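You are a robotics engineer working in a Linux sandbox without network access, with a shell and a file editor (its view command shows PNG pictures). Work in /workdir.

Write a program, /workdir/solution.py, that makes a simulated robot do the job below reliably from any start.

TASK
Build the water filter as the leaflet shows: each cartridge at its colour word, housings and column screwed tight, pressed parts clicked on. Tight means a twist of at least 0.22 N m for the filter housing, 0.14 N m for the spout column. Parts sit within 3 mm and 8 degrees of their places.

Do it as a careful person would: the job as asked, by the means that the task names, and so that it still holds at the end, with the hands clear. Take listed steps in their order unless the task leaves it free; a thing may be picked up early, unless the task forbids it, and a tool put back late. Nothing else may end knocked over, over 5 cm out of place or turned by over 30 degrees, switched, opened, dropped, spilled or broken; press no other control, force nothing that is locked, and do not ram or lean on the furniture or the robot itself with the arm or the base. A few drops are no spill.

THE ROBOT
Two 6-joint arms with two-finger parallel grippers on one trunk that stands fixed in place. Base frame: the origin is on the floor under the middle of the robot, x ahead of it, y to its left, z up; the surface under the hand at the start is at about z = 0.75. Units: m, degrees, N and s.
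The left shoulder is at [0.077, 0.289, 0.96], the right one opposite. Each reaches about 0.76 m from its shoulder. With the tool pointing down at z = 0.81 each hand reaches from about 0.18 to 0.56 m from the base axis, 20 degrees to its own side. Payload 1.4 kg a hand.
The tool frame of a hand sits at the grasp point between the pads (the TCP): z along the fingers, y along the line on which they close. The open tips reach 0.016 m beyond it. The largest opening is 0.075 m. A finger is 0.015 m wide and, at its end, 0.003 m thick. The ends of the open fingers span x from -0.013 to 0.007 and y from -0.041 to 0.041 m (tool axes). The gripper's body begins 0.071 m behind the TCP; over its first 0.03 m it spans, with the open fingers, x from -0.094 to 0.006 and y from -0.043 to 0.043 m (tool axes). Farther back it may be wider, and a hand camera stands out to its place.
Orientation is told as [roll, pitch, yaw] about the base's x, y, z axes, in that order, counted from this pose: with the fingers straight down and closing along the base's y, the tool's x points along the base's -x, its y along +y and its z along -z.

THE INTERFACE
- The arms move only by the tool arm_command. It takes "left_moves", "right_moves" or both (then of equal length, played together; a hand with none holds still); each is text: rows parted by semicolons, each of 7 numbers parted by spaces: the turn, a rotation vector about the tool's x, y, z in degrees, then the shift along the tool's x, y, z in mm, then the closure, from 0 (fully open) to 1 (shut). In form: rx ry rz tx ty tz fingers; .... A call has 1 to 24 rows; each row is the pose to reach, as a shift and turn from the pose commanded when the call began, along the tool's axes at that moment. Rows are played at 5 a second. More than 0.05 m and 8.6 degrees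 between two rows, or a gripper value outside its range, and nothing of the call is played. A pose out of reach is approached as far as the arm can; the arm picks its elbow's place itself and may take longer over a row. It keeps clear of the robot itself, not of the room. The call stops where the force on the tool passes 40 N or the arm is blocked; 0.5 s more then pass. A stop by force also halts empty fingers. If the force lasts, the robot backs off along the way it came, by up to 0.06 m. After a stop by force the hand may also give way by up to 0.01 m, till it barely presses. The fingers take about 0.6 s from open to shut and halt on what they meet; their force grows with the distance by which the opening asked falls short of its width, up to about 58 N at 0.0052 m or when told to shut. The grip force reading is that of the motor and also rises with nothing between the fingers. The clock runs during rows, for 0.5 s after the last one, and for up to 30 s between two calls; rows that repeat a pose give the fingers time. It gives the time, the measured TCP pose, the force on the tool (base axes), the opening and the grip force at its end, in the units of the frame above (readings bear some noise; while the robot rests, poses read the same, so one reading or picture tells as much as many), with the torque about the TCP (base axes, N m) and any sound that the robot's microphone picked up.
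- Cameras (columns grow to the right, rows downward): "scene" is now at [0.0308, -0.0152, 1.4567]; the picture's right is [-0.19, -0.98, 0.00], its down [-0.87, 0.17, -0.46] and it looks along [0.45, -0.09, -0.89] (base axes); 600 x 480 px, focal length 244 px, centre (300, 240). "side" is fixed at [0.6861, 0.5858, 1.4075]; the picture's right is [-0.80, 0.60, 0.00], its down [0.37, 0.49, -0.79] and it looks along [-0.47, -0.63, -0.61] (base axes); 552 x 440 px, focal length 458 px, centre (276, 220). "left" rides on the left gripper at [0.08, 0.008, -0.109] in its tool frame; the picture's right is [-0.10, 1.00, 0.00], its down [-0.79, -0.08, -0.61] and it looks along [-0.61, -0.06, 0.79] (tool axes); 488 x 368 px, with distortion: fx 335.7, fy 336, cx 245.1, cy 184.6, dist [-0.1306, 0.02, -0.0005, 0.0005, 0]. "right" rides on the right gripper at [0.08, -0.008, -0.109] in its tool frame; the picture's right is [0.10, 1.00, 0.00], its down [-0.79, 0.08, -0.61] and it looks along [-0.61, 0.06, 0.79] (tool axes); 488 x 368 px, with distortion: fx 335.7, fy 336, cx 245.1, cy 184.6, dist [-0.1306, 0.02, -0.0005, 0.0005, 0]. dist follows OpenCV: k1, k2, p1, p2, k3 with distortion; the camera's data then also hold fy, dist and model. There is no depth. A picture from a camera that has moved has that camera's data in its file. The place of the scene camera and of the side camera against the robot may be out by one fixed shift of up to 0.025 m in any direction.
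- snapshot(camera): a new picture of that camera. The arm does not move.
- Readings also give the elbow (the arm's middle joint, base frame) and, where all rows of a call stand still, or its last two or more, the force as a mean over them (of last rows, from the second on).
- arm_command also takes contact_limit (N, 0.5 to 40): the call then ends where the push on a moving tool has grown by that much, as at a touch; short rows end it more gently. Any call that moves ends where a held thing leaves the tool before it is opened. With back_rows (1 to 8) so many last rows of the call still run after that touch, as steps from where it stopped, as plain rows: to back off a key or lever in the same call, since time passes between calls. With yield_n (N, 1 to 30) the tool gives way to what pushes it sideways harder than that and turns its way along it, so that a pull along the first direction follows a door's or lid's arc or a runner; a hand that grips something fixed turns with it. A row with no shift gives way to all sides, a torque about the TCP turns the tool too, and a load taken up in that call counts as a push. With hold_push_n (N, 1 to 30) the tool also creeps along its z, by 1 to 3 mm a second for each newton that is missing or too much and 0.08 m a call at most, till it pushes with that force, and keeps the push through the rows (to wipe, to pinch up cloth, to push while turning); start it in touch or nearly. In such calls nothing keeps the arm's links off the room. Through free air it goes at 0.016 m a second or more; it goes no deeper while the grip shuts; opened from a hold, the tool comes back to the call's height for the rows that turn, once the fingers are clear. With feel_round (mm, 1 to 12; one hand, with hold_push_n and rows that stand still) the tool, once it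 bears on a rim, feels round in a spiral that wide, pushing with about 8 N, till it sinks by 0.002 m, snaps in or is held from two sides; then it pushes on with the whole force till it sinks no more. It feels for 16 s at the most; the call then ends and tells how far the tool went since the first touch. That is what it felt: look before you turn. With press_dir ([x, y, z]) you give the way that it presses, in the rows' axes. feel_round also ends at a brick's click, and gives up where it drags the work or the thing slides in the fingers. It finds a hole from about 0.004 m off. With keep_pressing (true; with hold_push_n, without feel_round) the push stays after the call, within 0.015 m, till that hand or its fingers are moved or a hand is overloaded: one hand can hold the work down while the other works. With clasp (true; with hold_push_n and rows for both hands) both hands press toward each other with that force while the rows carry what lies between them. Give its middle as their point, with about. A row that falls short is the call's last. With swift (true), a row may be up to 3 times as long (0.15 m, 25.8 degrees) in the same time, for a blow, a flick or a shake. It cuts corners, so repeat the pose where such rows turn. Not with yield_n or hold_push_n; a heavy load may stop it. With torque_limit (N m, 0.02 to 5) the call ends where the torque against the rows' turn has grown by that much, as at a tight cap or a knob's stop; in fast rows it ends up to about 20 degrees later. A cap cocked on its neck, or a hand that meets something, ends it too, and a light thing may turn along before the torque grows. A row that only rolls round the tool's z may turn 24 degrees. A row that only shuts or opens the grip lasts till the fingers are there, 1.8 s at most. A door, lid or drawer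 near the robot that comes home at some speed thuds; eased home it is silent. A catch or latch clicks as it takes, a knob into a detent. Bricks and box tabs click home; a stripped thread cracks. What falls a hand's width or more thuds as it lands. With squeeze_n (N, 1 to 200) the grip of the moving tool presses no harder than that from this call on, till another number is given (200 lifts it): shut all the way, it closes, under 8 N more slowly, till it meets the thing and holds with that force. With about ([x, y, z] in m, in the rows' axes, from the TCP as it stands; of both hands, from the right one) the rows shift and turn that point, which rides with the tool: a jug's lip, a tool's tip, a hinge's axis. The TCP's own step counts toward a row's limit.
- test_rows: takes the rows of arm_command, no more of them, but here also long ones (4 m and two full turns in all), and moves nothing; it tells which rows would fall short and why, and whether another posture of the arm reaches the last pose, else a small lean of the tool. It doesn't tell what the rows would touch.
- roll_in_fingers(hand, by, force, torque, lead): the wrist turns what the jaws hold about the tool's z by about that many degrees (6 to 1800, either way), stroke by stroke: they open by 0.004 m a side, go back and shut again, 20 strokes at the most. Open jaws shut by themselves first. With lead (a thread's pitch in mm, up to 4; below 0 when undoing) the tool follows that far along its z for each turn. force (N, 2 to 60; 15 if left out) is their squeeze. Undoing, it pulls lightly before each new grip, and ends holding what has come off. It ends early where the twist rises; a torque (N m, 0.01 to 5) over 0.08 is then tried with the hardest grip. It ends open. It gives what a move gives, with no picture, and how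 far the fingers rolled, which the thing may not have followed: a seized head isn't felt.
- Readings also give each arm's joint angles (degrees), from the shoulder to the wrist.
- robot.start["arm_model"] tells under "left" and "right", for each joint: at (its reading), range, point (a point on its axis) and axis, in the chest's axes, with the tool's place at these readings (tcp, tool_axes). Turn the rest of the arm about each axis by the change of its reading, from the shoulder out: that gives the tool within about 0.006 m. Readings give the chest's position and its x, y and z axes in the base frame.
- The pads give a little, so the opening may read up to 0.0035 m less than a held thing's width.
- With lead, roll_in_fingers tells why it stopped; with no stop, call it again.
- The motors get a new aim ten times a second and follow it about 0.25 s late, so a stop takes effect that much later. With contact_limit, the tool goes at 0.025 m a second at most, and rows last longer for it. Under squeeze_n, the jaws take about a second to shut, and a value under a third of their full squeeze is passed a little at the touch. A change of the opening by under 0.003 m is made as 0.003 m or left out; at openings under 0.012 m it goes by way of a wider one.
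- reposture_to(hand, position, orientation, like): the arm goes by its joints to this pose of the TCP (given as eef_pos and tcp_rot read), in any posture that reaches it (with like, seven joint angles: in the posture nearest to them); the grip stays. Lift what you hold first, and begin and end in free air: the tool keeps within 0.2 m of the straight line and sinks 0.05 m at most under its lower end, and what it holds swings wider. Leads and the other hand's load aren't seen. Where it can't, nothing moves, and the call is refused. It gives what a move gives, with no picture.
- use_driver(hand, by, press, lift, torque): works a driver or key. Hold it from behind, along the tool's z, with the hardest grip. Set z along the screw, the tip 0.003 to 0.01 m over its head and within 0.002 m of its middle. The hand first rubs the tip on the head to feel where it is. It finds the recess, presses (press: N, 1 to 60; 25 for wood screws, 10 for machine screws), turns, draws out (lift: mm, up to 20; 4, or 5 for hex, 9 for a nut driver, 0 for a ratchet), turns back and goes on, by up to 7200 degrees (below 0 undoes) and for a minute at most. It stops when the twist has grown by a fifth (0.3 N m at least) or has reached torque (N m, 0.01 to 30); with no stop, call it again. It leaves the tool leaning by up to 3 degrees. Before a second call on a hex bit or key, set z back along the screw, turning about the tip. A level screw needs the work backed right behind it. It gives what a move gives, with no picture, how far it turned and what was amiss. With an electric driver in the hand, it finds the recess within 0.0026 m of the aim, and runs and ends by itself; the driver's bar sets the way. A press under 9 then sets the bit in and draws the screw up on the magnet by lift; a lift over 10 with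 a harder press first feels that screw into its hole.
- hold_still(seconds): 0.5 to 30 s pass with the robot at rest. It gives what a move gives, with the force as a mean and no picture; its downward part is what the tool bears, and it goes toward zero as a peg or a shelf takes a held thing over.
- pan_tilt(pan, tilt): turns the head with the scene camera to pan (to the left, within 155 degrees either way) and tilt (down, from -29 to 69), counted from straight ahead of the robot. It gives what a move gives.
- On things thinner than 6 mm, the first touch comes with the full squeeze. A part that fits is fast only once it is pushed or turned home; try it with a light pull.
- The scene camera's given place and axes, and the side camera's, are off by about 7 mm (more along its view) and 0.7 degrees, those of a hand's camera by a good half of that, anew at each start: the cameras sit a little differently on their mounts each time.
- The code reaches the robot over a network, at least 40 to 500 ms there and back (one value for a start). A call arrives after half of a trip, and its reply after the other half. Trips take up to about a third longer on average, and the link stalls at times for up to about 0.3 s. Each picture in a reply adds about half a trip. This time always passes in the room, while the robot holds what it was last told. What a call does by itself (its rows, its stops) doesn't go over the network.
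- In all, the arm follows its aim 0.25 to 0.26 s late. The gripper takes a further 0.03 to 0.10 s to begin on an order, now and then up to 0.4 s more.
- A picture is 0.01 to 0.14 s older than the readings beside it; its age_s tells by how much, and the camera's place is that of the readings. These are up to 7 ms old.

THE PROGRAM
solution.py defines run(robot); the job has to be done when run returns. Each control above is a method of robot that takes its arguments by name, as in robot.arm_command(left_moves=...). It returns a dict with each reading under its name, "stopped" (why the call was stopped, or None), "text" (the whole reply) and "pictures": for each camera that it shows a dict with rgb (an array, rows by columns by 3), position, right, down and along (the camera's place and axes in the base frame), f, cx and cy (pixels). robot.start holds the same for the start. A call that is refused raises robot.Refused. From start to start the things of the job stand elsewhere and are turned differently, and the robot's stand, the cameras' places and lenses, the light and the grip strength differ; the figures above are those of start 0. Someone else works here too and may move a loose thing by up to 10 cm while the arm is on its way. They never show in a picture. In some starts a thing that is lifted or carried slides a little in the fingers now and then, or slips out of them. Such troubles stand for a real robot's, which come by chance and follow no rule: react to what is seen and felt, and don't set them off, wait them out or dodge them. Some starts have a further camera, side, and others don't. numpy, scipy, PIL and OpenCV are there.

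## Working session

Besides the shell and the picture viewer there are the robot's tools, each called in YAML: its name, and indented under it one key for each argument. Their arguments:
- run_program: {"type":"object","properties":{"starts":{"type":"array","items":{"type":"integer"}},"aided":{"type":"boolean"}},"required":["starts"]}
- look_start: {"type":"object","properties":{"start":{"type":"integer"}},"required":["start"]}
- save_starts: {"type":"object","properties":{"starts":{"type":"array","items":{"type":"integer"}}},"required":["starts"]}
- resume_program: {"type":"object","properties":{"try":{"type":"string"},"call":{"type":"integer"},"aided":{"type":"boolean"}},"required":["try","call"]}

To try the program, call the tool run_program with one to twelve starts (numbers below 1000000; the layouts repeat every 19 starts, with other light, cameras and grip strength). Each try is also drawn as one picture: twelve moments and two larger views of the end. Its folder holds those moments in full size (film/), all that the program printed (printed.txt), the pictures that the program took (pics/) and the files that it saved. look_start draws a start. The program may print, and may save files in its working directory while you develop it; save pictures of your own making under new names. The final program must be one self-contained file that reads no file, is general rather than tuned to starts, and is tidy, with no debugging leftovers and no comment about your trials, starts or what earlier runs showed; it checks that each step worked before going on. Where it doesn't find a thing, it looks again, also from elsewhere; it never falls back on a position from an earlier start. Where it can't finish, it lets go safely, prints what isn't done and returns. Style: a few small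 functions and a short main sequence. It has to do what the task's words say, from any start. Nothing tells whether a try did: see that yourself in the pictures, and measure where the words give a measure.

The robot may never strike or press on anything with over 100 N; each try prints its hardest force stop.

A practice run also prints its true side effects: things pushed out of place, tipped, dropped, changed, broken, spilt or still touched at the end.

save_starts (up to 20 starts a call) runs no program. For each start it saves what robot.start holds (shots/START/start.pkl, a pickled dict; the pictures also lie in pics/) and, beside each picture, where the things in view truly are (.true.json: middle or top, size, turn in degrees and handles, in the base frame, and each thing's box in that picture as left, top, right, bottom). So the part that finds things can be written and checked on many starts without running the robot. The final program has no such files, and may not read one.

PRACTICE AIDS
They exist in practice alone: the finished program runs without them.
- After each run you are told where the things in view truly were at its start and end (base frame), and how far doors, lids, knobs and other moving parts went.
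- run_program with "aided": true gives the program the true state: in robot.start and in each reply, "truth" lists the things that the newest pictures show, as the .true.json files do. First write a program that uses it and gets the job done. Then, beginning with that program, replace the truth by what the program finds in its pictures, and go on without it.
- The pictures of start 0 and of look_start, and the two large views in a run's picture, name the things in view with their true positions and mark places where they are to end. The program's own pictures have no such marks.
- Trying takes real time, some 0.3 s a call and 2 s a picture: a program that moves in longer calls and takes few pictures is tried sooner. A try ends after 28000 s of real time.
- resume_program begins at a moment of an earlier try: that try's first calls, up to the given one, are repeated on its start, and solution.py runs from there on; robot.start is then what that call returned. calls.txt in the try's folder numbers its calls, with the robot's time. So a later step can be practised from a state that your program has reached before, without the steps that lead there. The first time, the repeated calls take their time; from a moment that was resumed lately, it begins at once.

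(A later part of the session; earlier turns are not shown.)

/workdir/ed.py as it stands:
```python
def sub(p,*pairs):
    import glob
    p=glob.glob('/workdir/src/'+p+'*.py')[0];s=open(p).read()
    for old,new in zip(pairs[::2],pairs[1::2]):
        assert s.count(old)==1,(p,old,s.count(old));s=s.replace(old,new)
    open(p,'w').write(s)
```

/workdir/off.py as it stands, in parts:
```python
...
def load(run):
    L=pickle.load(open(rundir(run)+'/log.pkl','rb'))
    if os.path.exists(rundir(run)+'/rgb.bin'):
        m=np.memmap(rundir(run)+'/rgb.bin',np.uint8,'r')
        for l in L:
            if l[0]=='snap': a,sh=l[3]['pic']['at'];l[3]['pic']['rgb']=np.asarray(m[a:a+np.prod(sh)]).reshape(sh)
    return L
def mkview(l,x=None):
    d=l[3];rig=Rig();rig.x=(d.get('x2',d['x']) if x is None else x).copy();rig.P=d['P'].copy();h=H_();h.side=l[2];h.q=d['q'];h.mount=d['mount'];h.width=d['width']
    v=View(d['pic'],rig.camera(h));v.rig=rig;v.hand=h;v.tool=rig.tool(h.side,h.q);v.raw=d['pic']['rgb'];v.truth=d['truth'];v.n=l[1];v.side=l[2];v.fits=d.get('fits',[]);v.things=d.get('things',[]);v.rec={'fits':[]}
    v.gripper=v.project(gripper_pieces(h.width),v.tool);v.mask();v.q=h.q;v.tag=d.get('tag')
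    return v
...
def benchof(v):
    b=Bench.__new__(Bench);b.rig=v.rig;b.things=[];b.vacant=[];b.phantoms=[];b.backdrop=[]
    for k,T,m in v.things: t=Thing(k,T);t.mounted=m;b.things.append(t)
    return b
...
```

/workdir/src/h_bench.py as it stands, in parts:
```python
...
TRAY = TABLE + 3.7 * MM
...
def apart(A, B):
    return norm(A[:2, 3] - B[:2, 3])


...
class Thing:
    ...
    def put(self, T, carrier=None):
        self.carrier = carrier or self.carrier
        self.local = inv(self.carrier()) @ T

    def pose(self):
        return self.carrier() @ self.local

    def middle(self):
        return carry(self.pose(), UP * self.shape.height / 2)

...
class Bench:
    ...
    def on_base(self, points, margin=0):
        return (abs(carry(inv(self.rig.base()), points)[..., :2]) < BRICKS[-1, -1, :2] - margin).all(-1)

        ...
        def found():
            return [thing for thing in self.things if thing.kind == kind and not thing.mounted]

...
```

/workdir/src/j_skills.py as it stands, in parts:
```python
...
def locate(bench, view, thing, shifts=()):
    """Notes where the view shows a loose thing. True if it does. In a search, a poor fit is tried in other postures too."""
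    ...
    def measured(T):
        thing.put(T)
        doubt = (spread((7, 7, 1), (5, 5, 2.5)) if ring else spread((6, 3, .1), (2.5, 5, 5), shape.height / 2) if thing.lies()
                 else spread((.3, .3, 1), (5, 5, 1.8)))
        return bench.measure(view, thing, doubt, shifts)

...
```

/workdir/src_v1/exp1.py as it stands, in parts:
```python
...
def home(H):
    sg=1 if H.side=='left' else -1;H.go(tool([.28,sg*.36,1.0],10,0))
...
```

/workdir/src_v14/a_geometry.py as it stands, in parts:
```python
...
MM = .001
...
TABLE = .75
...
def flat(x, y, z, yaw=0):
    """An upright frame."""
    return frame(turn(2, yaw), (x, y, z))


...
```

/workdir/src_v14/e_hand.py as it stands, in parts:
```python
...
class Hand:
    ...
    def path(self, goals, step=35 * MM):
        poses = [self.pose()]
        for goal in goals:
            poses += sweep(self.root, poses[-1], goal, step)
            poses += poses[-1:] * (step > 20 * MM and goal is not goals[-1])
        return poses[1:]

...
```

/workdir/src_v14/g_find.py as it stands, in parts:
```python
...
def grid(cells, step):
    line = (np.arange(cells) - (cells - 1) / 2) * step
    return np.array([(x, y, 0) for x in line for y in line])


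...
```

```bash
cd /workdir && cat > e7.py <<'EOF'
from ed import sub
sub('j_', '''True if it does. In a search, a poor fit is tried in other postures too."""''',
 '''True if it does. In a search, a poor fit is tried in other postures too,
    and a ring also farther along the line of sight, on the bare table."""''',
 '''    if shape.slender and len(shifts) and quality < .5:
''', '''    if ring and len(shifts) and not bench.on_base(thing.middle()):
        ray = T[:3, 3] - view.pose[:3, 3]
        T, quality = max((T, quality), measured(flat(*T[:3, 3] + ray * (TABLE - T[2, 3]) / ray[2])), key=lambda found: found[1])
    if shape.slender and len(shifts) and quality < .5:
''',
 '''    if thing.kind == 'seal' and lifted[2, 3] - hand.pose()[2, 3] > 7.5 * MM:''',
 '''    if thing.kind == 'seal' and thing.home[2, 3] > TRAY and lifted[2, 3] - hand.pose()[2, 3] > 7.5 * MM:''')
EOF
python3 e7.py && cat > t93.py <<'EOF'
from off import *
from multiprocessing import Pool
say=lambda *a:None
fitted=lambda *a:None
def work(d):
    out=[]
    run=d.split('/')[-1]
    for l in load(run):
        if l[0]!='snap' or not l[3]['fits'] or l[3]['fits'][0][0]!='seal' or l[3]['width']<.01 or l[1]>200: continue
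        v=mkview(l);b=benchof(v);kind,T0,T,q,pose=v.fits[0];v.pose=pose
        if T0[2,3]>.775 or q<.33: continue
        th=min([t for t in b.things if t.kind=='seal'],key=lambda t:apart(t.pose(),T0));th.put(T0)
        ok=locate(b,v,th,grid(15,2*MM));F=th.pose()
        tr=min([t for t in v.truth if 'seal' in t['name']],key=lambda t:norm(np.array(t['centre'][:2])-F[:2,3]),default=None)
        out.append((run,l[1],ok,round(T[2,3]*1000,1),round(F[2,3]*1000,1),tr and round(tr['centre'][2]*1000-2.1,1),round(norm(F[:3,3]-T[:3,3])*1000,1)))
    return out
D=[d for d in sorted(glob.glob('runs/039*')+glob.glob('runs/037*')+glob.glob('runs/042*')) if os.path.exists(d+'/rgb.bin') and os.path.exists(d+'/log.pkl')]
with Pool(os.cpu_count()) as p: R=sum(p.map(work,D),[])
print(len(R),'not ok',sum(not r[2] for r in R))
for r in R:
    if r[-1]>1.2: print(r)
EOF
timeout 150 python3 t93.py; python3 final.py
```

```text
    #81 fit seal  q 0.69 seen 0.92 [-0.4 -0.6  0. ] [-3.6  1.7  3.7] z 762.4
    #82 fit seal  q 0.59 seen 1.00 [ 6.5 -9.   0. ] [0.  0.8 1.2] z 759.9
    #81 fit seal  q 0.64 seen 0.93 [ 1.4 -0.6 -0. ] [-3.3 -8.1 10.7] z 760.7
    #82 fit seal  q 0.42 seen 1.00 [4.3 7.4 0. ] [-3.5  4.7  4.4] z 754.4
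    #108 fit seal  q 0.66 seen 0.97 [0.3 0.  0. ] [-2.9 -1.2  2. ] z 760.7
    #84 fit seal  q 0.61 seen 1.00 [ 0.3 -1.1 -0. ] [-0.4  0.4  1.1] z 761.0
    #108 fit seal  q 0.64 seen 0.97 [-1.1 -0.7  0. ] [-4.9  8.6  8.8] z 758.8
    #84 fit seal  q 0.45 seen 1.00 [ 3.   9.2 -0. ] [-6.   6.6  6.4] z 756.4
    #131 fit seal  q 0.66 seen 0.96 [ 1.  -0.1 -0. ] [-4.6  3.5  2. ] z 760.7
    #106 fit seal  q 0.63 seen 0.99 [0.5 0.1 0. ] [-0.7  1.7  0.9] z 759.6
    #106 fit seal  q 0.51 seen 1.00 [-2.4 -1.  -0. ] [-3.6  7.1  6. ] z 756.0
    #131 fit seal  q 0.64 seen 0.97 [-1.1 -0.1  0. ] [-5.1  9.1  9.2] z 759.2
    #127 fit seal  q 0.63 seen 1.00 [-1.8  0.1 -0. ] [-2.8  1.4  3.1] z 761.8
    #83 fit seal  q 0.66 seen 0.93 [-0.1  0.6 -0. ] [-3.8  2.4  3.5] z 762.2
    #127 fit seal  q 0.38 seen 1.00 [-5.9 -4.3 -0. ] [-3.3  5.5  2.3] z 752.3
    #83 fit seal  q 0.58 seen 0.92 [ 1.4 -1.   0. ] [-2.8 -7.2 10.1] z 760.1
    #104 fit seal  q 0.69 seen 0.93 [-0.7  0.4 -0. ] [-3.1  0.1  1.8] z 760.5
    #81 fit seal  q 0.70 seen 0.99 [-1.2 -1.6  0. ] [-5.1 -0.6  4.3] z 763.0
    #81 fit seal  q 0.47 seen 0.97 [ 4.9 -3.7  0. ] [-3.3 -6.7  7.3] z 757.3
    #104 fit seal  q 0.64 seen 0.93 [-2.2 -0.4  0. ] [-0.2  6.8  8.8] z 758.8
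    #104 fit seal  q 0.72 seen 0.89 [ 6.2 -3.6 -0. ] [ 0.7 -4.1  1.3] z 760.0
    #126 fit seal  q 0.68 seen 0.92 [ 0.  -0.2  0. ] [-0.8 -2.2  2.4] z 761.1
    #104 fit seal  q 0.64 seen 0.89 [ 1.   5.7 -0. ] [-3.6  5.6  7.7] z 757.7
    #126 fit seal  q 0.63 seen 0.92 [ 0.   0.9 -0.1] [ 0.5 -7.5  9.3] z 759.3
    #106 fit seal  q 0.61 seen 1.00 [-0.6 -0.1  0. ] [ 0.2  3.2 -1. ] z 759.0
    #148 fit seal  q 0.66 seen 0.97 [-1.4  0.1 -0. ] [-3.2  3.5  2.2] z 760.9
    #106 fit seal  q 0.48 seen 1.00 [ 1.2  5.  -0. ] [-3.1  6.5  5.4] z 755.4
    #148 fit seal  q 0.61 seen 0.99 [-1.5  0.7 -0. ] [-0.7  9.2  9.3] z 759.3
    #127 fit seal  q 0.67 seen 0.93 [ 0.2  0.4 -0. ] [-2.5 -3.4  1.9] z 760.6
    #127 fit seal  q 0.63 seen 0.92 [-1.8 -0.7 -0. ] [-4.1  7.8  8. ] z 758.0
    #81 fit seal  q 0.63 seen 0.94 [-6.5  1.2  0. ] [-0.7  0.8  0.3] z 759.0
    #155 fit seal  q 0.71 seen 1.00 [ 7.4  1.5 -0. ] [-0.6 -4.5 -0.9] z 757.8
    #81 fit seal  q 0.59 seen 0.94 [-2.1 -6.5 -0. ] [-3.3 -7.6  7.8] z 757.8
    #155 fit seal  q 0.67 seen 0.99 [-4.3  7.  -0. ] [-4.   7.   6.3] z 756.3
    #105 fit seal  q 0.71 seen 0.92 [-0.6  0.5  0. ] [-2.5  3.1  3.4] z 762.1
    #157 fit seal  q 0.72 seen 1.00 [ 0.5  0.3 -0. ] [ 1.1  0.8 -0.1] z 757.7
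    #105 fit seal  q 0.62 seen 0.93 [ 0.9 -1.4 -0. ] [-3.  -7.5 10.2] z 760.2
    #157 fit seal  q 0.71 seen 1.00 [-4.3  6.8 -0. ] [-5.3  6.1  6.8] z 756.8
    #119 fit seal  q 0.74 seen 0.90 [-0.4  0.6  0. ] [-3.4  3.8  4. ] z 762.7
    #81 fit seal  q 0.65 seen 0.93 [4.8 4.5 0. ] [ 0.3 -0.3  1.3] z 760.0
    #119 fit seal  q 0.56 seen 0.93 [-2.3 -1.7 -0. ] [-4.1  6.4  9.9] z 759.9
    #81 fit seal  q 0.50 seen 0.92 [ 5.5 -1.2 -0. ] [-0.6 -6.6  5. ] z 755.0
    #82 fit seal  q 0.74 seen 0.97 [-7.5  2.2  0.1] [ 2.2 -1.1  0.6] z 759.3
    #101 fit seal  q 0.68 seen 0.97 [0.8 0.2 0. ] [-4.1 -1.4  1.4] z 760.1
    #82 fit seal  q 0.71 seen 0.97 [-0.8 -7.7 -0. ] [-5.1  7.6  8. ] z 758.0
    #101 fit seal  q 0.55 seen 0.97 [-3.2 -0.4 -0. ] [-3.   5.9  6.5] z 756.5
    #95 fit seal  q 0.71 seen 0.99 [-0.3 -0.3  0. ] [-2.8  2.1  2.5] z 761.2
    #123 fit seal  q 0.67 seen 0.97 [-1.8  0.3  0. ] [-6.   2.5  2.4] z 761.1
    #95 fit seal  q 0.52 seen 0.99 [-3.  -0.4  0.1] [-0.6  8.4  7.5] z 757.5
    #123 fit seal  q 0.47 seen 0.99 [-4.5  0.  -0. ] [-4.   5.5  5.6] z 755.6
    #117 fit seal  q 0.68 seen 0.97 [ 0.1  0.1 -0. ] [-3.3  3.2  2.7] z 761.4
    #117 fit seal  q 0.61 seen 0.97 [-1.6 -0.4 -0.1] [-2.9 10.2  9.8] z 759.8
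    #156 fit seal  q 0.40 seen 0.60 [10.7 11.4 -0. ] [-6.3  7.8  0.8] z 759.5
    #156 fit seal  q 0.37 seen 0.50 [-0.2 -3.2  0. ] [1.5 1.1 1. ] z 751.0
    #83 fit seal  q 0.68 seen 0.92 [ 0.1 -0.7  0. ] [-5.3  0.2  3.1] z 761.8
    #83 fit seal  q 0.58 seen 0.92 [ 0.8 -0.8  0. ] [-3.1 -7.4  9.8] z 759.8
    #160 fit seal  q 0.58 seen 0.46 [-13.3  -7.2  -0. ] [ 5.9 -2.2  1.7] z 762.3
    #107 fit seal  q 0.72 seen 0.90 [ 0.4 -0.6  0. ] [-1.7 -1.3  2.1] z 760.8
    #162 fit seal  q 0.46 seen 0.56 [-4.6 -2.2  0. ] [3.6 1.2 5.1] z 767.7
    #107 fit seal  q 0.64 seen 0.90 [-1.1 -0.3 -0. ] [-4.   6.2  9. ] z 759.0
    #136 fit seal  q 0.70 seen 0.93 [ 0.4 -0.2  0. ] [-3.7  0.1  2.9] z 761.6
    #80 fit seal  q 0.63 seen 0.93 [-1.7 -0.1  0. ] [-5.6  1.5  3. ] z 761.7
    #136 fit seal  q 0.64 seen 0.93 [-1.8 -0.6 -0. ] [-4.3  6.6  9.8] z 759.8
    #80 fit seal  q 0.54 seen 0.93 [ 0.6 -1.6  0. ] [-2.9 -6.9  9.3] z 759.3
    #82 fit seal  q 0.68 seen 0.93 [-0.5  0.1 -0. ] [-4.8  2.5  3.3] z 762.0
    #93 fit seal  q 0.67 seen 0.92 [ 0.4  0.3 -0. ] [-2.1  4.   2.8] z 761.5
    #82 fit seal  q 0.63 seen 0.93 [ 1.  -0.6 -0. ] [-3.4 -7.7 10.4] z 760.4
    #93 fit seal  q 0.61 seen 0.92 [-2.  -1.2 -0. ] [-4.1  6.6  9.4] z 759.4
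    #95 fit seal  q 0.68 seen 0.92 [ 0.9  0.2 -0. ] [-2.9 -2.2  0.8] z 759.5
    #122 fit seal  q 0.67 seen 0.93 [-1.2  1.1  0. ] [-5.3  2.   4.2] z 762.9
    #95 fit seal  q 0.65 seen 0.93 [-2.1  0.   0. ] [-3.7  5.8  8.2] z 758.2
    #122 fit seal  q 0.54 seen 0.93 [-3.1 -2.6 -0. ] [-5.6 10.1 10.3] z 760.3
    #117 fit seal  q 0.64 seen 0.93 [ 8.9  0.1 -0. ] [-0.5 -0.   0.5] z 759.2
    #117 fit seal  q 0.61 seen 0.94 [ 0.7 -8.7  0.1] [-0.7  7.9  7.4] z 757.4
    #83 fit seal  q 0.66 seen 0.97 [-1.7  1.1 -0. ] [-4.3 -1.1  4.7] z 763.4
    #83 fit seal  q 0.51 seen 0.97 [-2.5 -3.7 -0. ] [-7.4  7.9 10.4] z 760.4
    #84 fit seal  q 0.64 seen 0.92 [-6.1 -1.8 -0. ] [-1.   1.4 -0.9] z 757.8
    #84 fit seal  q 0.62 seen 0.92 [ 1.  -7.3 -0. ] [-2.  -4.9  6.5] z 756.5
    #103 fit seal  q 0.65 seen 0.94 [0.9 0.2 0. ] [-7.7 -3.7  2.9] z 761.6
    #103 fit seal  q 0.47 seen 0.94 [-6.  -0.5 -0. ] [-0.6  4.5  3.7] z 753.7
    #117 fit seal  q 0.75 seen 0.90 [0.2 0.6 0. ] [-3.5  1.1  2.8] z 761.5
    #117 fit seal  q 0.70 seen 0.90 [-2.  -0.8 -0. ] [-4.5  6.9 10.2] z 760.2
    #127 fit seal  q 0.65 seen 0.97 [ 7.3  1.3 -0. ] [-1.9 -0.2 -0.4] z 758.3
    #127 fit seal  q 0.62 seen 0.97 [-4.1  7.1 -0. ] [-4.3  8.1  6.9] z 756.9
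    #147 fit seal  q 0.68 seen 0.94 [11.  -1.5  0. ] [-2.7  2.3  2.3] z 761.0
    #147 fit seal  q 0.63 seen 0.93 [ -0.3 -10.5   0. ] [-1.   9.2  8.9] z 758.9
    #129 fit seal  q 0.63 seen 1.00 [-0.2 -0.2  0. ] [ 0.4 -0.2  0. ] z 758.3
    #129 fit seal  q 0.55 seen 1.00 [-3.9  6.2 -0. ] [-4.8 10.3  6.8] z 756.8
    #80 fit seal  q 0.66 seen 0.97 [ 0.2 -0.7 -0. ] [-2.1 -0.2  2.5] z 761.2
    #81 fit seal  q 0.60 seen 0.92 [ 5.   4.8 -0. ] [-1.2 -0.3  1.1] z 759.8
    #80 fit seal  q 0.56 seen 0.97 [-1.5 -0.6 -0. ] [-4.9  8.5  9. ] z 759.0
    #81 fit seal  q 0.46 seen 0.93 [ 4.6 -0.9 -0. ] [-0.5 -6.6  5. ] z 755.0
    #100 fit seal  q 0.47 seen 1.00 [-0.4 -1.8 -0. ] [  1.6 -12.6  -5.3] z 753.4
    #130 fit seal  q 0.66 seen 0.93 [ 1.   0.1 -0. ] [-2.9 -0.2  3. ] z 761.7
    #100 fit seal  q 0.63 seen 1.00 [-0.3  0.2  0. ] [ 2.1 -0.  -0.4] z 749.6
    #130 fit seal  q 0.47 seen 0.93 [-4.1 -1.4 -0. ] [-2.8  7.   6.8] z 756.8
    #102 fit seal  q 0.65 seen 1.00 [ 0.1 -1.3  0. ] [ 5.5  8.  -3.3] z 750.0
    #153 fit seal  q 0.61 seen 1.00 [-1.   0.1 -0. ] [-4.8  2.5  2.2] z 760.9
    #102 fit seal  q 0.67 seen 1.00 [-0.1  0.2  0. ] [ 0.6  0.3 -0.4] z 749.6
    #153 fit seal  q 0.46 seen 1.00 [-4.8  0.2 -0. ] [-5.3  7.1  4.7] z 754.7
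    #104 fit seal  q 0.64 seen 0.90 [0.1 0.4 0. ] [ 0.3  0.7 -0.5] z 749.6
    #104 fit seal  q 0.63 seen 0.90 [-0.3  1.  -0. ] [ 0.5  0.3 -0.3] z 749.7
    #82 fit seal  q 0.77 seen 0.90 [-2.3  0.7  0. ] [-1.4 -0.   5. ] z 763.7
    #82 fit seal  q 0.73 seen 0.92 [-1.4 -2.7 -0. ] [-5.6  8.3 12.5] z 762.5
    #117 fit seal  q 0.52 seen 0.69 [-1.5 -0.5  0. ] [-3.1  2.1  2.7] z 761.4
    #117 fit seal  q 0.38 seen 0.81 [-2.4 -1.3  0. ] [-0.1  3.2  3. ] z 753.0
    #110 fit seal  q 0.68 seen 0.99 [-6.7  3.4  0. ] [ 0.1  0.  -0.6] z 758.1
    #110 fit seal  q 0.74 seen 0.99 [ 0.1  7.6 -0. ] [-0.7  6.5  6.8] z 756.8
    #81 fit seal  q 0.67 seen 0.92 [-2.9 -8.6 -0. ] [-2.4  2.9  1.1] z 759.8
    #81 fit seal  q 0.67 seen 0.92 [ 8.4 -5.8 -0. ] [-2.7 -6.5  9. ] z 759.0
    #133 fit seal  q 0.76 seen 0.92 [ 5.9 -4.2 -0. ] [-1.7 -2.1  1.1] z 756.8
    #101 fit seal  q 0.71 seen 0.90 [1.6 0.  0. ] [-4.8 -3.   2.5] z 761.2
    #133 fit seal  q 0.75 seen 0.92 [0.9 6.5 0. ] [-3.6  3.3  6. ] z 756.0
    #101 fit seal  q 0.68 seen 0.92 [-1.4  0.5 -0. ] [-3.7  6.6  9.5] z 759.5
    #146 fit seal  q 0.74 seen 0.97 [-1.5  0.5  0. ] [-2.1 -1.1  1.8] z 760.5
    #122 fit seal  q 0.66 seen 0.99 [10.3 -0.3  0. ] [-4.  1.  1.] z 759.7
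    #122 fit seal  q 0.58 seen 0.97 [ 0.2 -9.6  0. ] [-0.4  7.8  7.6] z 757.6
    #146 fit seal  q 0.71 seen 0.97 [-0.9 -1.9  0. ] [-5.1  8.6  9.7] z 759.7
    #81 fit seal  q 0.66 seen 0.93 [-3.9 -5.7 -0. ] [-0.1  1.1  0.6] z 759.3
    #81 fit seal  q 0.63 seen 0.92 [ 6.1 -4.8 -0. ] [-3.5 -8.   8.2] z 758.2
    #80 fit seal  q 0.68 seen 0.94 [-1.1 -0.8  0. ] [-3.7  2.3  3.2] z 761.9
    #103 fit seal  q 0.62 seen 1.00 [-0.8 -0.   0. ] [-3.4  3.1  1.9] z 760.6
    #80 fit seal  q 0.62 seen 0.92 [ 0.4 -1.8 -0. ] [-3.  -7.3 10.1] z 760.1
    #103 fit seal  q 0.52 seen 1.00 [-2.1 -0.3 -0. ] [-3.4 10.4  8.9] z 758.9
    #100 fit seal  q 0.71 seen 0.92 [-0.5  0.1  0. ] [-3.   1.8  2. ] z 760.7
    #118 fit seal  q 0.61 seen 0.99 [ 8.7 -3.6 -0. ] [-0.5  1.3  0.7] z 759.4
    #100 fit seal  q 0.68 seen 0.92 [-1.1 -0.6 -0. ] [-4.2  6.4  9.4] z 759.4
    #118 fit seal  q 0.57 seen 0.99 [-1.5 -9.9  0. ] [-0.8  9.3  8. ] z 758.0
    #123 fit seal  q 0.68 seen 0.92 [-1.8  1.   0. ] [-2.4  3.1  4.1] z 762.8
    #83 fit seal  q 0.74 seen 0.92 [ 4.2 -4.3 -0. ] [-1.  -1.7  1. ] z 759.7
    #83 fit seal  q 0.67 seen 0.90 [ 2.4  4.5 -0. ] [-3.4  5.1  7.6] z 757.6
    #123 fit seal  q 0.46 seen 0.93 [-5.4 -5.5 -0. ] [-2.1  5.8  5.1] z 755.1
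    #103 fit seal  q 0.65 seen 1.00 [0.5 1.1 0. ] [ 7.5 -9.4 -8.4] z 750.3
    #103 fit seal  q 0.73 seen 1.00 [-0.2  0.3 -0. ] [ 0.8  1.  -1.1] z 748.9
    #81 fit seal  q 0.67 seen 0.90 [ 0.6 -0.3  0. ] [-2.7  2.5  3.1] z 761.8
    #105 fit seal  q 0.72 seen 0.99 [ 0.2 -1.   0. ] [ 0.4  2.5 -1.3] z 749.1
    #81 fit seal  q 0.60 seen 0.90 [ 1.2 -0.8  0. ] [-3.4 -7.3 10. ] z 760.0
    #105 fit seal  q 0.73 seen 0.99 [-0.1  0.4  0. ] [ 0.7  1.  -1. ] z 749.0
    #102 fit seal  q 0.69 seen 0.93 [ 0.4 -0.1 -0. ] [-5.   1.   1.6] z 760.3
    #127 fit seal  q 0.64 seen 1.00 [ 6.8 -1.1  0. ] [-3.3  1.   0.2] z 758.9
    #102 fit seal  q 0.66 seen 0.92 [-2.2 -0.4 -0. ] [-3.2  5.9  8.8] z 758.8
    #127 fit seal  q 0.58 seen 1.00 [-2.4 -6.3 -0.1] [1.3 8.4 6.9] z 756.9
    #126 fit seal  q 0.68 seen 0.97 [-1.2 -0.5 -0. ] [-3.2 -1.3  4.6] z 760.3
    #126 fit seal  q 0.64 seen 0.96 [-2.   0.8  0. ] [-0.3  9.5  9.2] z 759.2
    #81 fit seal  q 0.67 seen 0.92 [-0.4 -1.   0. ] [-4.7  1.6  3.2] z 761.9
    #155 fit seal  q 0.68 seen 0.94 [ 9.  -0.8 -0. ] [-2.1  1.   0.8] z 759.5
    #81 fit seal  q 0.57 seen 0.93 [ 2.3 -1.8 -0. ] [-2.9 -7.2  9.8] z 759.8
    #155 fit seal  q 0.61 seen 0.93 [ 0.5 -8.4  0. ] [-0.5  8.5  8.1] z 758.1
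    #103 fit seal  q 0.72 seen 0.90 [ 0.8  0.5 -0. ] [-2.7 -1.   2. ] z 760.7
    #83 fit seal  q 0.61 seen 0.93 [-3.5 -9.6 -0. ] [-4.7  3.6  2. ] z 760.7
    #103 fit seal  q 0.68 seen 0.90 [-0.3 -0.1 -0. ] [-4.2  6.4  9.3] z 759.3
    #83 fit seal  q 0.58 seen 0.92 [11.1 -6.6  0. ] [-2.5 -6.5  8.4] z 758.4
    #118 fit seal  q 0.72 seen 0.89 [ 0.5  0.3 -0. ] [-2.6 -0.1  2.3] z 761.0
    #106 fit seal  q 0.71 seen 0.99 [-0.1  0.5  0. ] [ 6.2 -4.3 -8. ] z 750.7
    #118 fit seal  q 0.63 seen 0.90 [-0.8 -0.1 -0. ] [-4.1  6.2  9.4] z 759.4
    #106 fit seal  q 0.74 seen 0.97 [-0.3  0.2  0. ] [ 0.6 -0.7 -0.8] z 749.2
    #109 fit seal  q 0.78 seen 0.96 [-0.5  0.1  0. ] [ 2.1 -2.1 -0.8] z 749.9
    #83 fit seal  q 0.72 seen 0.99 [ 0.1 -0.1  0. ] [1.5 2.8 2.8] z 761.5
    #109 fit seal  q 0.78 seen 0.96 [0.2 0.1 0. ] [ 0.   0.1 -0.1] z 749.9
    #83 fit seal  q 0.59 seen 0.99 [-0.9 -1.8  0. ] [-5.1  8.8  9.4] z 759.4
    #138 fit seal  q 0.68 seen 0.94 [-11.3   2.3   0. ] [-1.5  1.3  1.3] z 760.0
    #111 fit seal  q 0.75 seen 1.00 [0.2 0.4 0. ] [ 6.   2.1 -8. ] z 750.7
    #138 fit seal  q 0.62 seen 0.93 [  0.4 -12.1   0. ] [-4.7  7.9  8.6] z 758.6
    #111 fit seal  q 0.76 seen 1.00 [ 0.3 -0.   0. ] [ 0.3  0.2 -0.3] z 749.7
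    #140 fit seal  q 0.65 seen 0.94 [0.7 0.4 0. ] [0.5 0.7 0.7] z 760.7
    #140 fit seal  q 0.41 seen 0.93 [ -1.8 -12.3   0. ] [-1.1  6.5  5.4] z 755.4
    #113 fit seal  q 0.75 seen 0.92 [ 0.1 -0.  -0. ] [ 1.1  2.7 -0.7] z 750.0
    #113 fit seal  q 0.74 seen 0.92 [0.  0.5 0. ] [-0.  0. -0.] z 750.0
    #81 fit seal  q 0.68 seen 0.93 [-1.5  1.6  0. ] [-1.7  2.2  4.6] z 763.3
    #81 fit seal  q 0.57 seen 0.93 [-2.9 -2.7 -0. ] [-4.8  7.2 11.2] z 761.2
    #127 fit seal  q 0.74 seen 0.94 [-0.3 -0.5  0. ] [-1.8 -1.4 -4. ] z 750.0
    #127 fit seal  q 0.75 seen 0.94 [ 0.2  0.4 -0. ] [ 0.2  0.1 -0.1] z 749.9
    #101 fit seal  q 0.70 seen 0.99 [0.3 0.9 0. ] [ 3.1  4.  -8.3] z 750.4
    #101 fit seal  q 0.73 seen 0.99 [-0.2  0.1 -0. ] [ 0.6  0.4 -0.9] z 749.1
    #129 fit seal  q 0.75 seen 0.75 [ 0.1 -0.3 -0. ] [ 0.9  1.7 -0.2] z 749.8
    #129 fit seal  q 0.75 seen 0.75 [-0.1  0.7  0. ] [ 0.3  0.1 -0.2] z 749.8
    #103 fit seal  q 0.71 seen 0.97 [-1.1 -0.5 -0. ] [ 1.2  0.1 -1.2] z 749.2
    #103 fit seal  q 0.71 seen 0.97 [-0.6 -0.3 -0. ] [ 0.5  0.6 -0.8] z 749.2
    #143 fit seal  q 0.71 seen 1.00 [-0.3 -0.4  0. ] [ 0.2 -2.5 -5.3] z 750.0
    #116 fit seal  q 0.62 seen 0.97 [11.   1.2  0. ] [-2.5  3.3  1.4] z 760.1
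    #143 fit seal  q 0.71 seen 1.00 [0.1 0.  0. ] [ 0.3  0.3 -0.2] z 749.8
    #116 fit seal  q 0.49 seen 0.99 [ 0.3 -9.5  0. ] [0.5 4.9 5. ] z 755.0
    #145 fit seal  q 0.78 seen 0.86 [-0.2  0.1 -0. ] [0.6 0.  0.1] z 750.2
    #84 fit seal  q 0.61 seen 0.92 [-6.2 -1.8 -0. ] [ 0.4  1.  -0.1] z 758.6
    #145 fit seal  q 0.78 seen 0.86 [ 0.1  0.2 -0. ] [-0.4 -0.3  0.2] z 750.2
    #84 fit seal  q 0.58 seen 0.90 [ 1.1 -8.2 -0. ] [-2.1 -4.9  6.3] z 756.3
    #159 fit seal  q 0.73 seen 1.00 [-0.3  0.  -0. ] [-2.4  0.3 -2.1] z 749.8
    #114 fit seal  q 0.74 seen 0.92 [0.7 0.3 0. ] [-2.9 -0.7  3.3] z 762.0
    #159 fit seal  q 0.72 seen 1.00 [ 0.1  0.  -0. ] [ 0.3  0.4 -0.3] z 749.7
    #114 fit seal  q 0.66 seen 0.92 [-1.6 -1.   0. ] [-4.   6.4  9.8] z 759.8
    #162 fit seal  q 0.75 seen 1.00 [ 0.2 -0.2  0. ] [-0.4  0.1  0.9] z 759.6
    #136 fit seal  q 0.64 seen 0.93 [10.5 -1.   0. ] [ 0.1 -1.1  2.1] z 760.8
    #162 fit seal  q 0.64 seen 1.00 [-1.1 -0.8 -0. ] [-4.8  9.   7.7] z 757.7
    #136 fit seal  q 0.50 seen 0.93 [-0.1 -8.6 -0. ] [-1.2  7.6  6.9] z 756.9
    #176 fit seal  q 0.69 seen 1.00 [ 0.4 -0.8 -0. ] [-3.3  0.9 -7.4] z 760.9
    #81 fit seal  q 0.74 seen 0.90 [-1.1  1.4  0. ] [0.3 0.1 3.8] z 762.5
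    #176 fit seal  q 0.61 seen 1.00 [-0.3 -1.2  0. ] [-9.2  2.7  8. ] z 758.0
    #81 fit seal  q 0.66 seen 0.90 [-1.4 -2.2  0. ] [-5.1  7.1 10.6] z 760.6
    #152 fit seal  q 0.76 seen 1.00 [ 0.5 -0.8 -0. ] [ 8.5  7.7 -8.2] z 750.5
    #83 fit seal  q 0.70 seen 0.92 [ 4.4 -4.5  0. ] [-0.4 -1.6  0.8] z 759.5
    #152 fit seal  q 0.77 seen 1.00 [ 0.   0.4 -0. ] [ 0.6 -0.2 -0.6] z 749.4
    #83 fit seal  q 0.66 seen 0.90 [ 2.7  4.8 -0. ] [-3.4  5.2  7.9] z 757.9
    #155 fit seal  q 0.70 seen 0.94 [-1.2 -0.   0. ] [ 1.8 -0.3 -1.2] z 749.3
    #112 fit seal  q 0.65 seen 1.00 [ 0.2  1.  -0. ] [ 6.2 -9.1 -8.8] z 749.9
    #155 fit seal  q 0.71 seen 0.94 [-0.2 -0.3 -0. ] [ 0.5  0.7 -0.8] z 749.2
    #112 fit seal  q 0.67 seen 1.00 [-0.5 -0.  -0. ] [ 0.7  0.9 -1.1] z 748.9
    #168 fit seal  q 0.70 seen 0.93 [12.3  1.2 -0. ] [ 3.6 -1.4  1.3] z 760.0
    #114 fit seal  q 0.71 seen 0.96 [-0.4 -0.4 -0. ] [ 0.3  1.3 -0.7] z 749.1
    #168 fit seal  q 0.60 seen 0.93 [  2.5 -10.8   0. ] [-1.2  7.7  7.5] z 757.5
    #114 fit seal  q 0.70 seen 0.96 [-0.6 -0.  -0. ] [ 0.8  0.9 -1. ] z 749.0
    #170 fit seal  q 0.68 seen 0.94 [ 0.3  0.5 -0. ] [0.6 0.4 1.5] z 761.5
    #136 fit seal  q 0.59 seen 0.99 [ 6.9 -0.7  0. ] [-2.6  0.9 -0.9] z 757.8
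    #170 fit seal  q 0.50 seen 0.93 [ 0.2 -9.   0. ] [1.8 1.2 2.2] z 752.2
    #136 fit seal  q 0.56 seen 0.99 [-1.6 -6.7 -0. ] [1.3 6.9 5.8] z 755.8
    #82 fit seal  q 0.66 seen 0.99 [-0.  -0.1  0. ] [ 0.6 -0.3  2.7] z 761.4
    #83 fit seal  q 0.68 seen 0.94 [ -4.  -10.    0.1] [-3.6 -0.   1.8] z 760.5
    #82 fit seal  q 0.62 seen 0.97 [-1.2 -1.  -0. ] [-5.4  8.5  9.7] z 759.7
    #83 fit seal  q 0.61 seen 0.92 [ 9.6 -6.2 -0.1] [-2.4 -6.5  9.3] z 759.3
    #102 fit seal  q 0.67 seen 0.72 [ 2.6 -0.7 -0. ] [-2.3 -5.1 -3. ] z 755.7
    #96 fit seal  q 0.71 seen 1.00 [0.  0.8 0. ] [ 7.2 -2.5 -8.7] z 750.0
    #96 fit seal  q 0.72 seen 1.00 [-0.2  0.1  0. ] [ 0.8 -0.9 -1. ] z 749.0
    #102 fit seal  q 0.70 seen 0.82 [0.2 0.9 0. ] [ 2.5 -0.5  0.2] z 750.2
    #99 fit seal  q 0.73 seen 0.92 [-0.6  0.8 -0. ] [ 0.9 -2.1 -1.1] z 748.9
    #124 fit seal  q 0.65 seen 0.56 [ 3.5  2.2 -0. ] [-2.2 -0.  -0.3] z 755.4
    #99 fit seal  q 0.71 seen 0.92 [-0.6  0.4 -0. ] [ 0.5  0.6 -1. ] z 749.0
    #124 fit seal  q 0.70 seen 0.60 [-1.6 -0.8  0. ] [ 2.1 -1.1  0.7] z 750.7
    #128 fit seal  q 0.68 seen 0.92 [-11.3   2.4   0. ] [-1.8  1.7  1.2] z 759.9
    #128 fit seal  q 0.63 seen 0.93 [  0.1 -12.2   0. ] [-4.9  7.8  8.7] z 758.7
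    #157 fit seal  q 0.72 seen 0.97 [ 0.2 -0.3  0. ] [2.7 0.7 1.7] z 760.4
    #130 fit seal  q 0.69 seen 0.94 [ 0.3  0.2 -0. ] [1.  0.9 1. ] z 760.8
    #157 fit seal  q 0.65 seen 0.99 [-1.5 -0.3 -0. ] [-5.8  9.3  8.5] z 758.5
    #130 fit seal  q 0.59 seen 0.94 [ -0.4 -11.9   0. ] [-3.4  9.5  9. ] z 759.0
117 not ok 0
('037_start256', 156, np.True_, np.float64(760.6), np.float64(759.5), 773.9, np.float64(4.1))
('037_start267', 100, np.True_, np.float64(753.4), np.float64(749.6), 749.9, np.float64(9.6))
('039_start314', 110, np.True_, np.float64(758.1), np.float64(756.8), 757.9, np.float64(1.9))
('039_start318', 103, np.True_, np.float64(750.3), np.float64(748.9), 749.9, np.float64(2.2))
('039_start321', 106, np.True_, np.float64(750.7), np.float64(749.2), 749.9, np.float64(2.4))
('039_start322', 101, np.True_, np.float64(750.4), np.float64(749.1), 749.9, np.float64(1.8))
('042_start324', 111, np.True_, np.float64(750.7), np.float64(749.7), 749.9, np.float64(1.6))
('042_start337', 112, np.True_, np.float64(749.9), np.float64(748.9), 749.9, np.float64(1.4))
('042_start340', 96, np.True_, np.float64(750.0), np.float64(749.0), 749.9, np.float64(1.6))
('042_start341', 152, np.True_, np.float64(750.5), np.float64(749.4), 749.9, np.float64(1.6))
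('042_start343', 102, np.True_, np.float64(755.7), np.float64(750.2), 749.9, np.float64(13.0))
('042_start343', 124, np.True_, np.float64(755.4), np.float64(750.7), 749.9, np.float64(11.2))
undefined set()
unused global set()
2101 lines; over 130: 0 max 130
```

```bash
cd /workdir && cp solution.py final_v5.py && wc -l solution.py && python3 -m py_compile solution.py && head -30 solution.py && tail -40 solution.py
```

```text
2100 solution.py
"""Builds the three-stage water filter with both arms, guided by the hand cameras."""
import base64
import contextlib
import copy
import functools
import itertools
import zlib
from collections import namedtuple

import cv2
import numpy as np
from numpy import radians as rad
from numpy.linalg import inv, norm
from scipy.spatial.transform import Rotation

MM = .001
UP = np.array([0., 0, 1])
TABLE = .75


# ---------------------------------------------------------------- frames and kinematics

def turn(axis, angle):
    """Rotation matrix about a coordinate axis."""
    i, j = (axis + 1) % 3, (axis + 2) % 3
    R = np.eye(3)
    R[i, i] = R[j, j] = np.cos(angle)
    R[j, i], R[i, j] = np.sin(angle), -np.sin(angle)
    return R


# ---------------------------------------------------------------- the job

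def leaflet(rig):
    """The parts and their places on the base, in the leaflet's order."""
    colours = 'white cartridge', 'black cartridge', 'orange cartridge'
    sockets = sorted(range(3), key=lambda k: carry(rig.base(), SOCKETS[k])[1])
    return ([('seal', SOCKETS[k]) for k in sockets] + [(colours[k], SOCKETS[k]) for k in sockets]
            + [(kind, SOCKETS[k]) for kind in ('cap', 'housing') for k in sockets]
            + [('strainer', INLET), ('limiter', OUTLET), ('elbow', INLET), ('column', OUTLET), ('knob', PIN), ('spout', OUTLET)])


def persist(bench, action, *arguments):
    """Does a step, and tries again after a mishap or after a picture that showed too little for a fit."""
    for attempt in range(6):
        try:
            if attempt:
                recover(bench, keep=attempt % 2 or arguments[:1] == ('spout',))
            return action(bench, *arguments)
        except (Mishap, ValueError, IndexError, cv2.error) as mishap:
            trouble = mishap
    raise Unfinished(trouble)


def run(robot):
    bench, steps = Bench(robot), None
    try:
        persist(bench, Bench.take_stock)
        steps = leaflet(bench.rig)
        while steps:
            kind, place = steps[0]
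            persist(bench, mount, kind, flat(*place + UP * PARTS[kind].seat * MM, -np.pi / 2))
            steps.pop(0)
    except Unfinished as trouble:
        print(f'Stopped: {trouble}. Not mounted:', ', '.join(kind for kind, _ in steps) if steps else 'all parts')
        with contextlib.suppress(Mishap):
            recover(bench, keep=False)
    for hand in bench.hands:
        with contextlib.suppress(Mishap):
            hand.go(*bench.route(hand, hand.parking))
```

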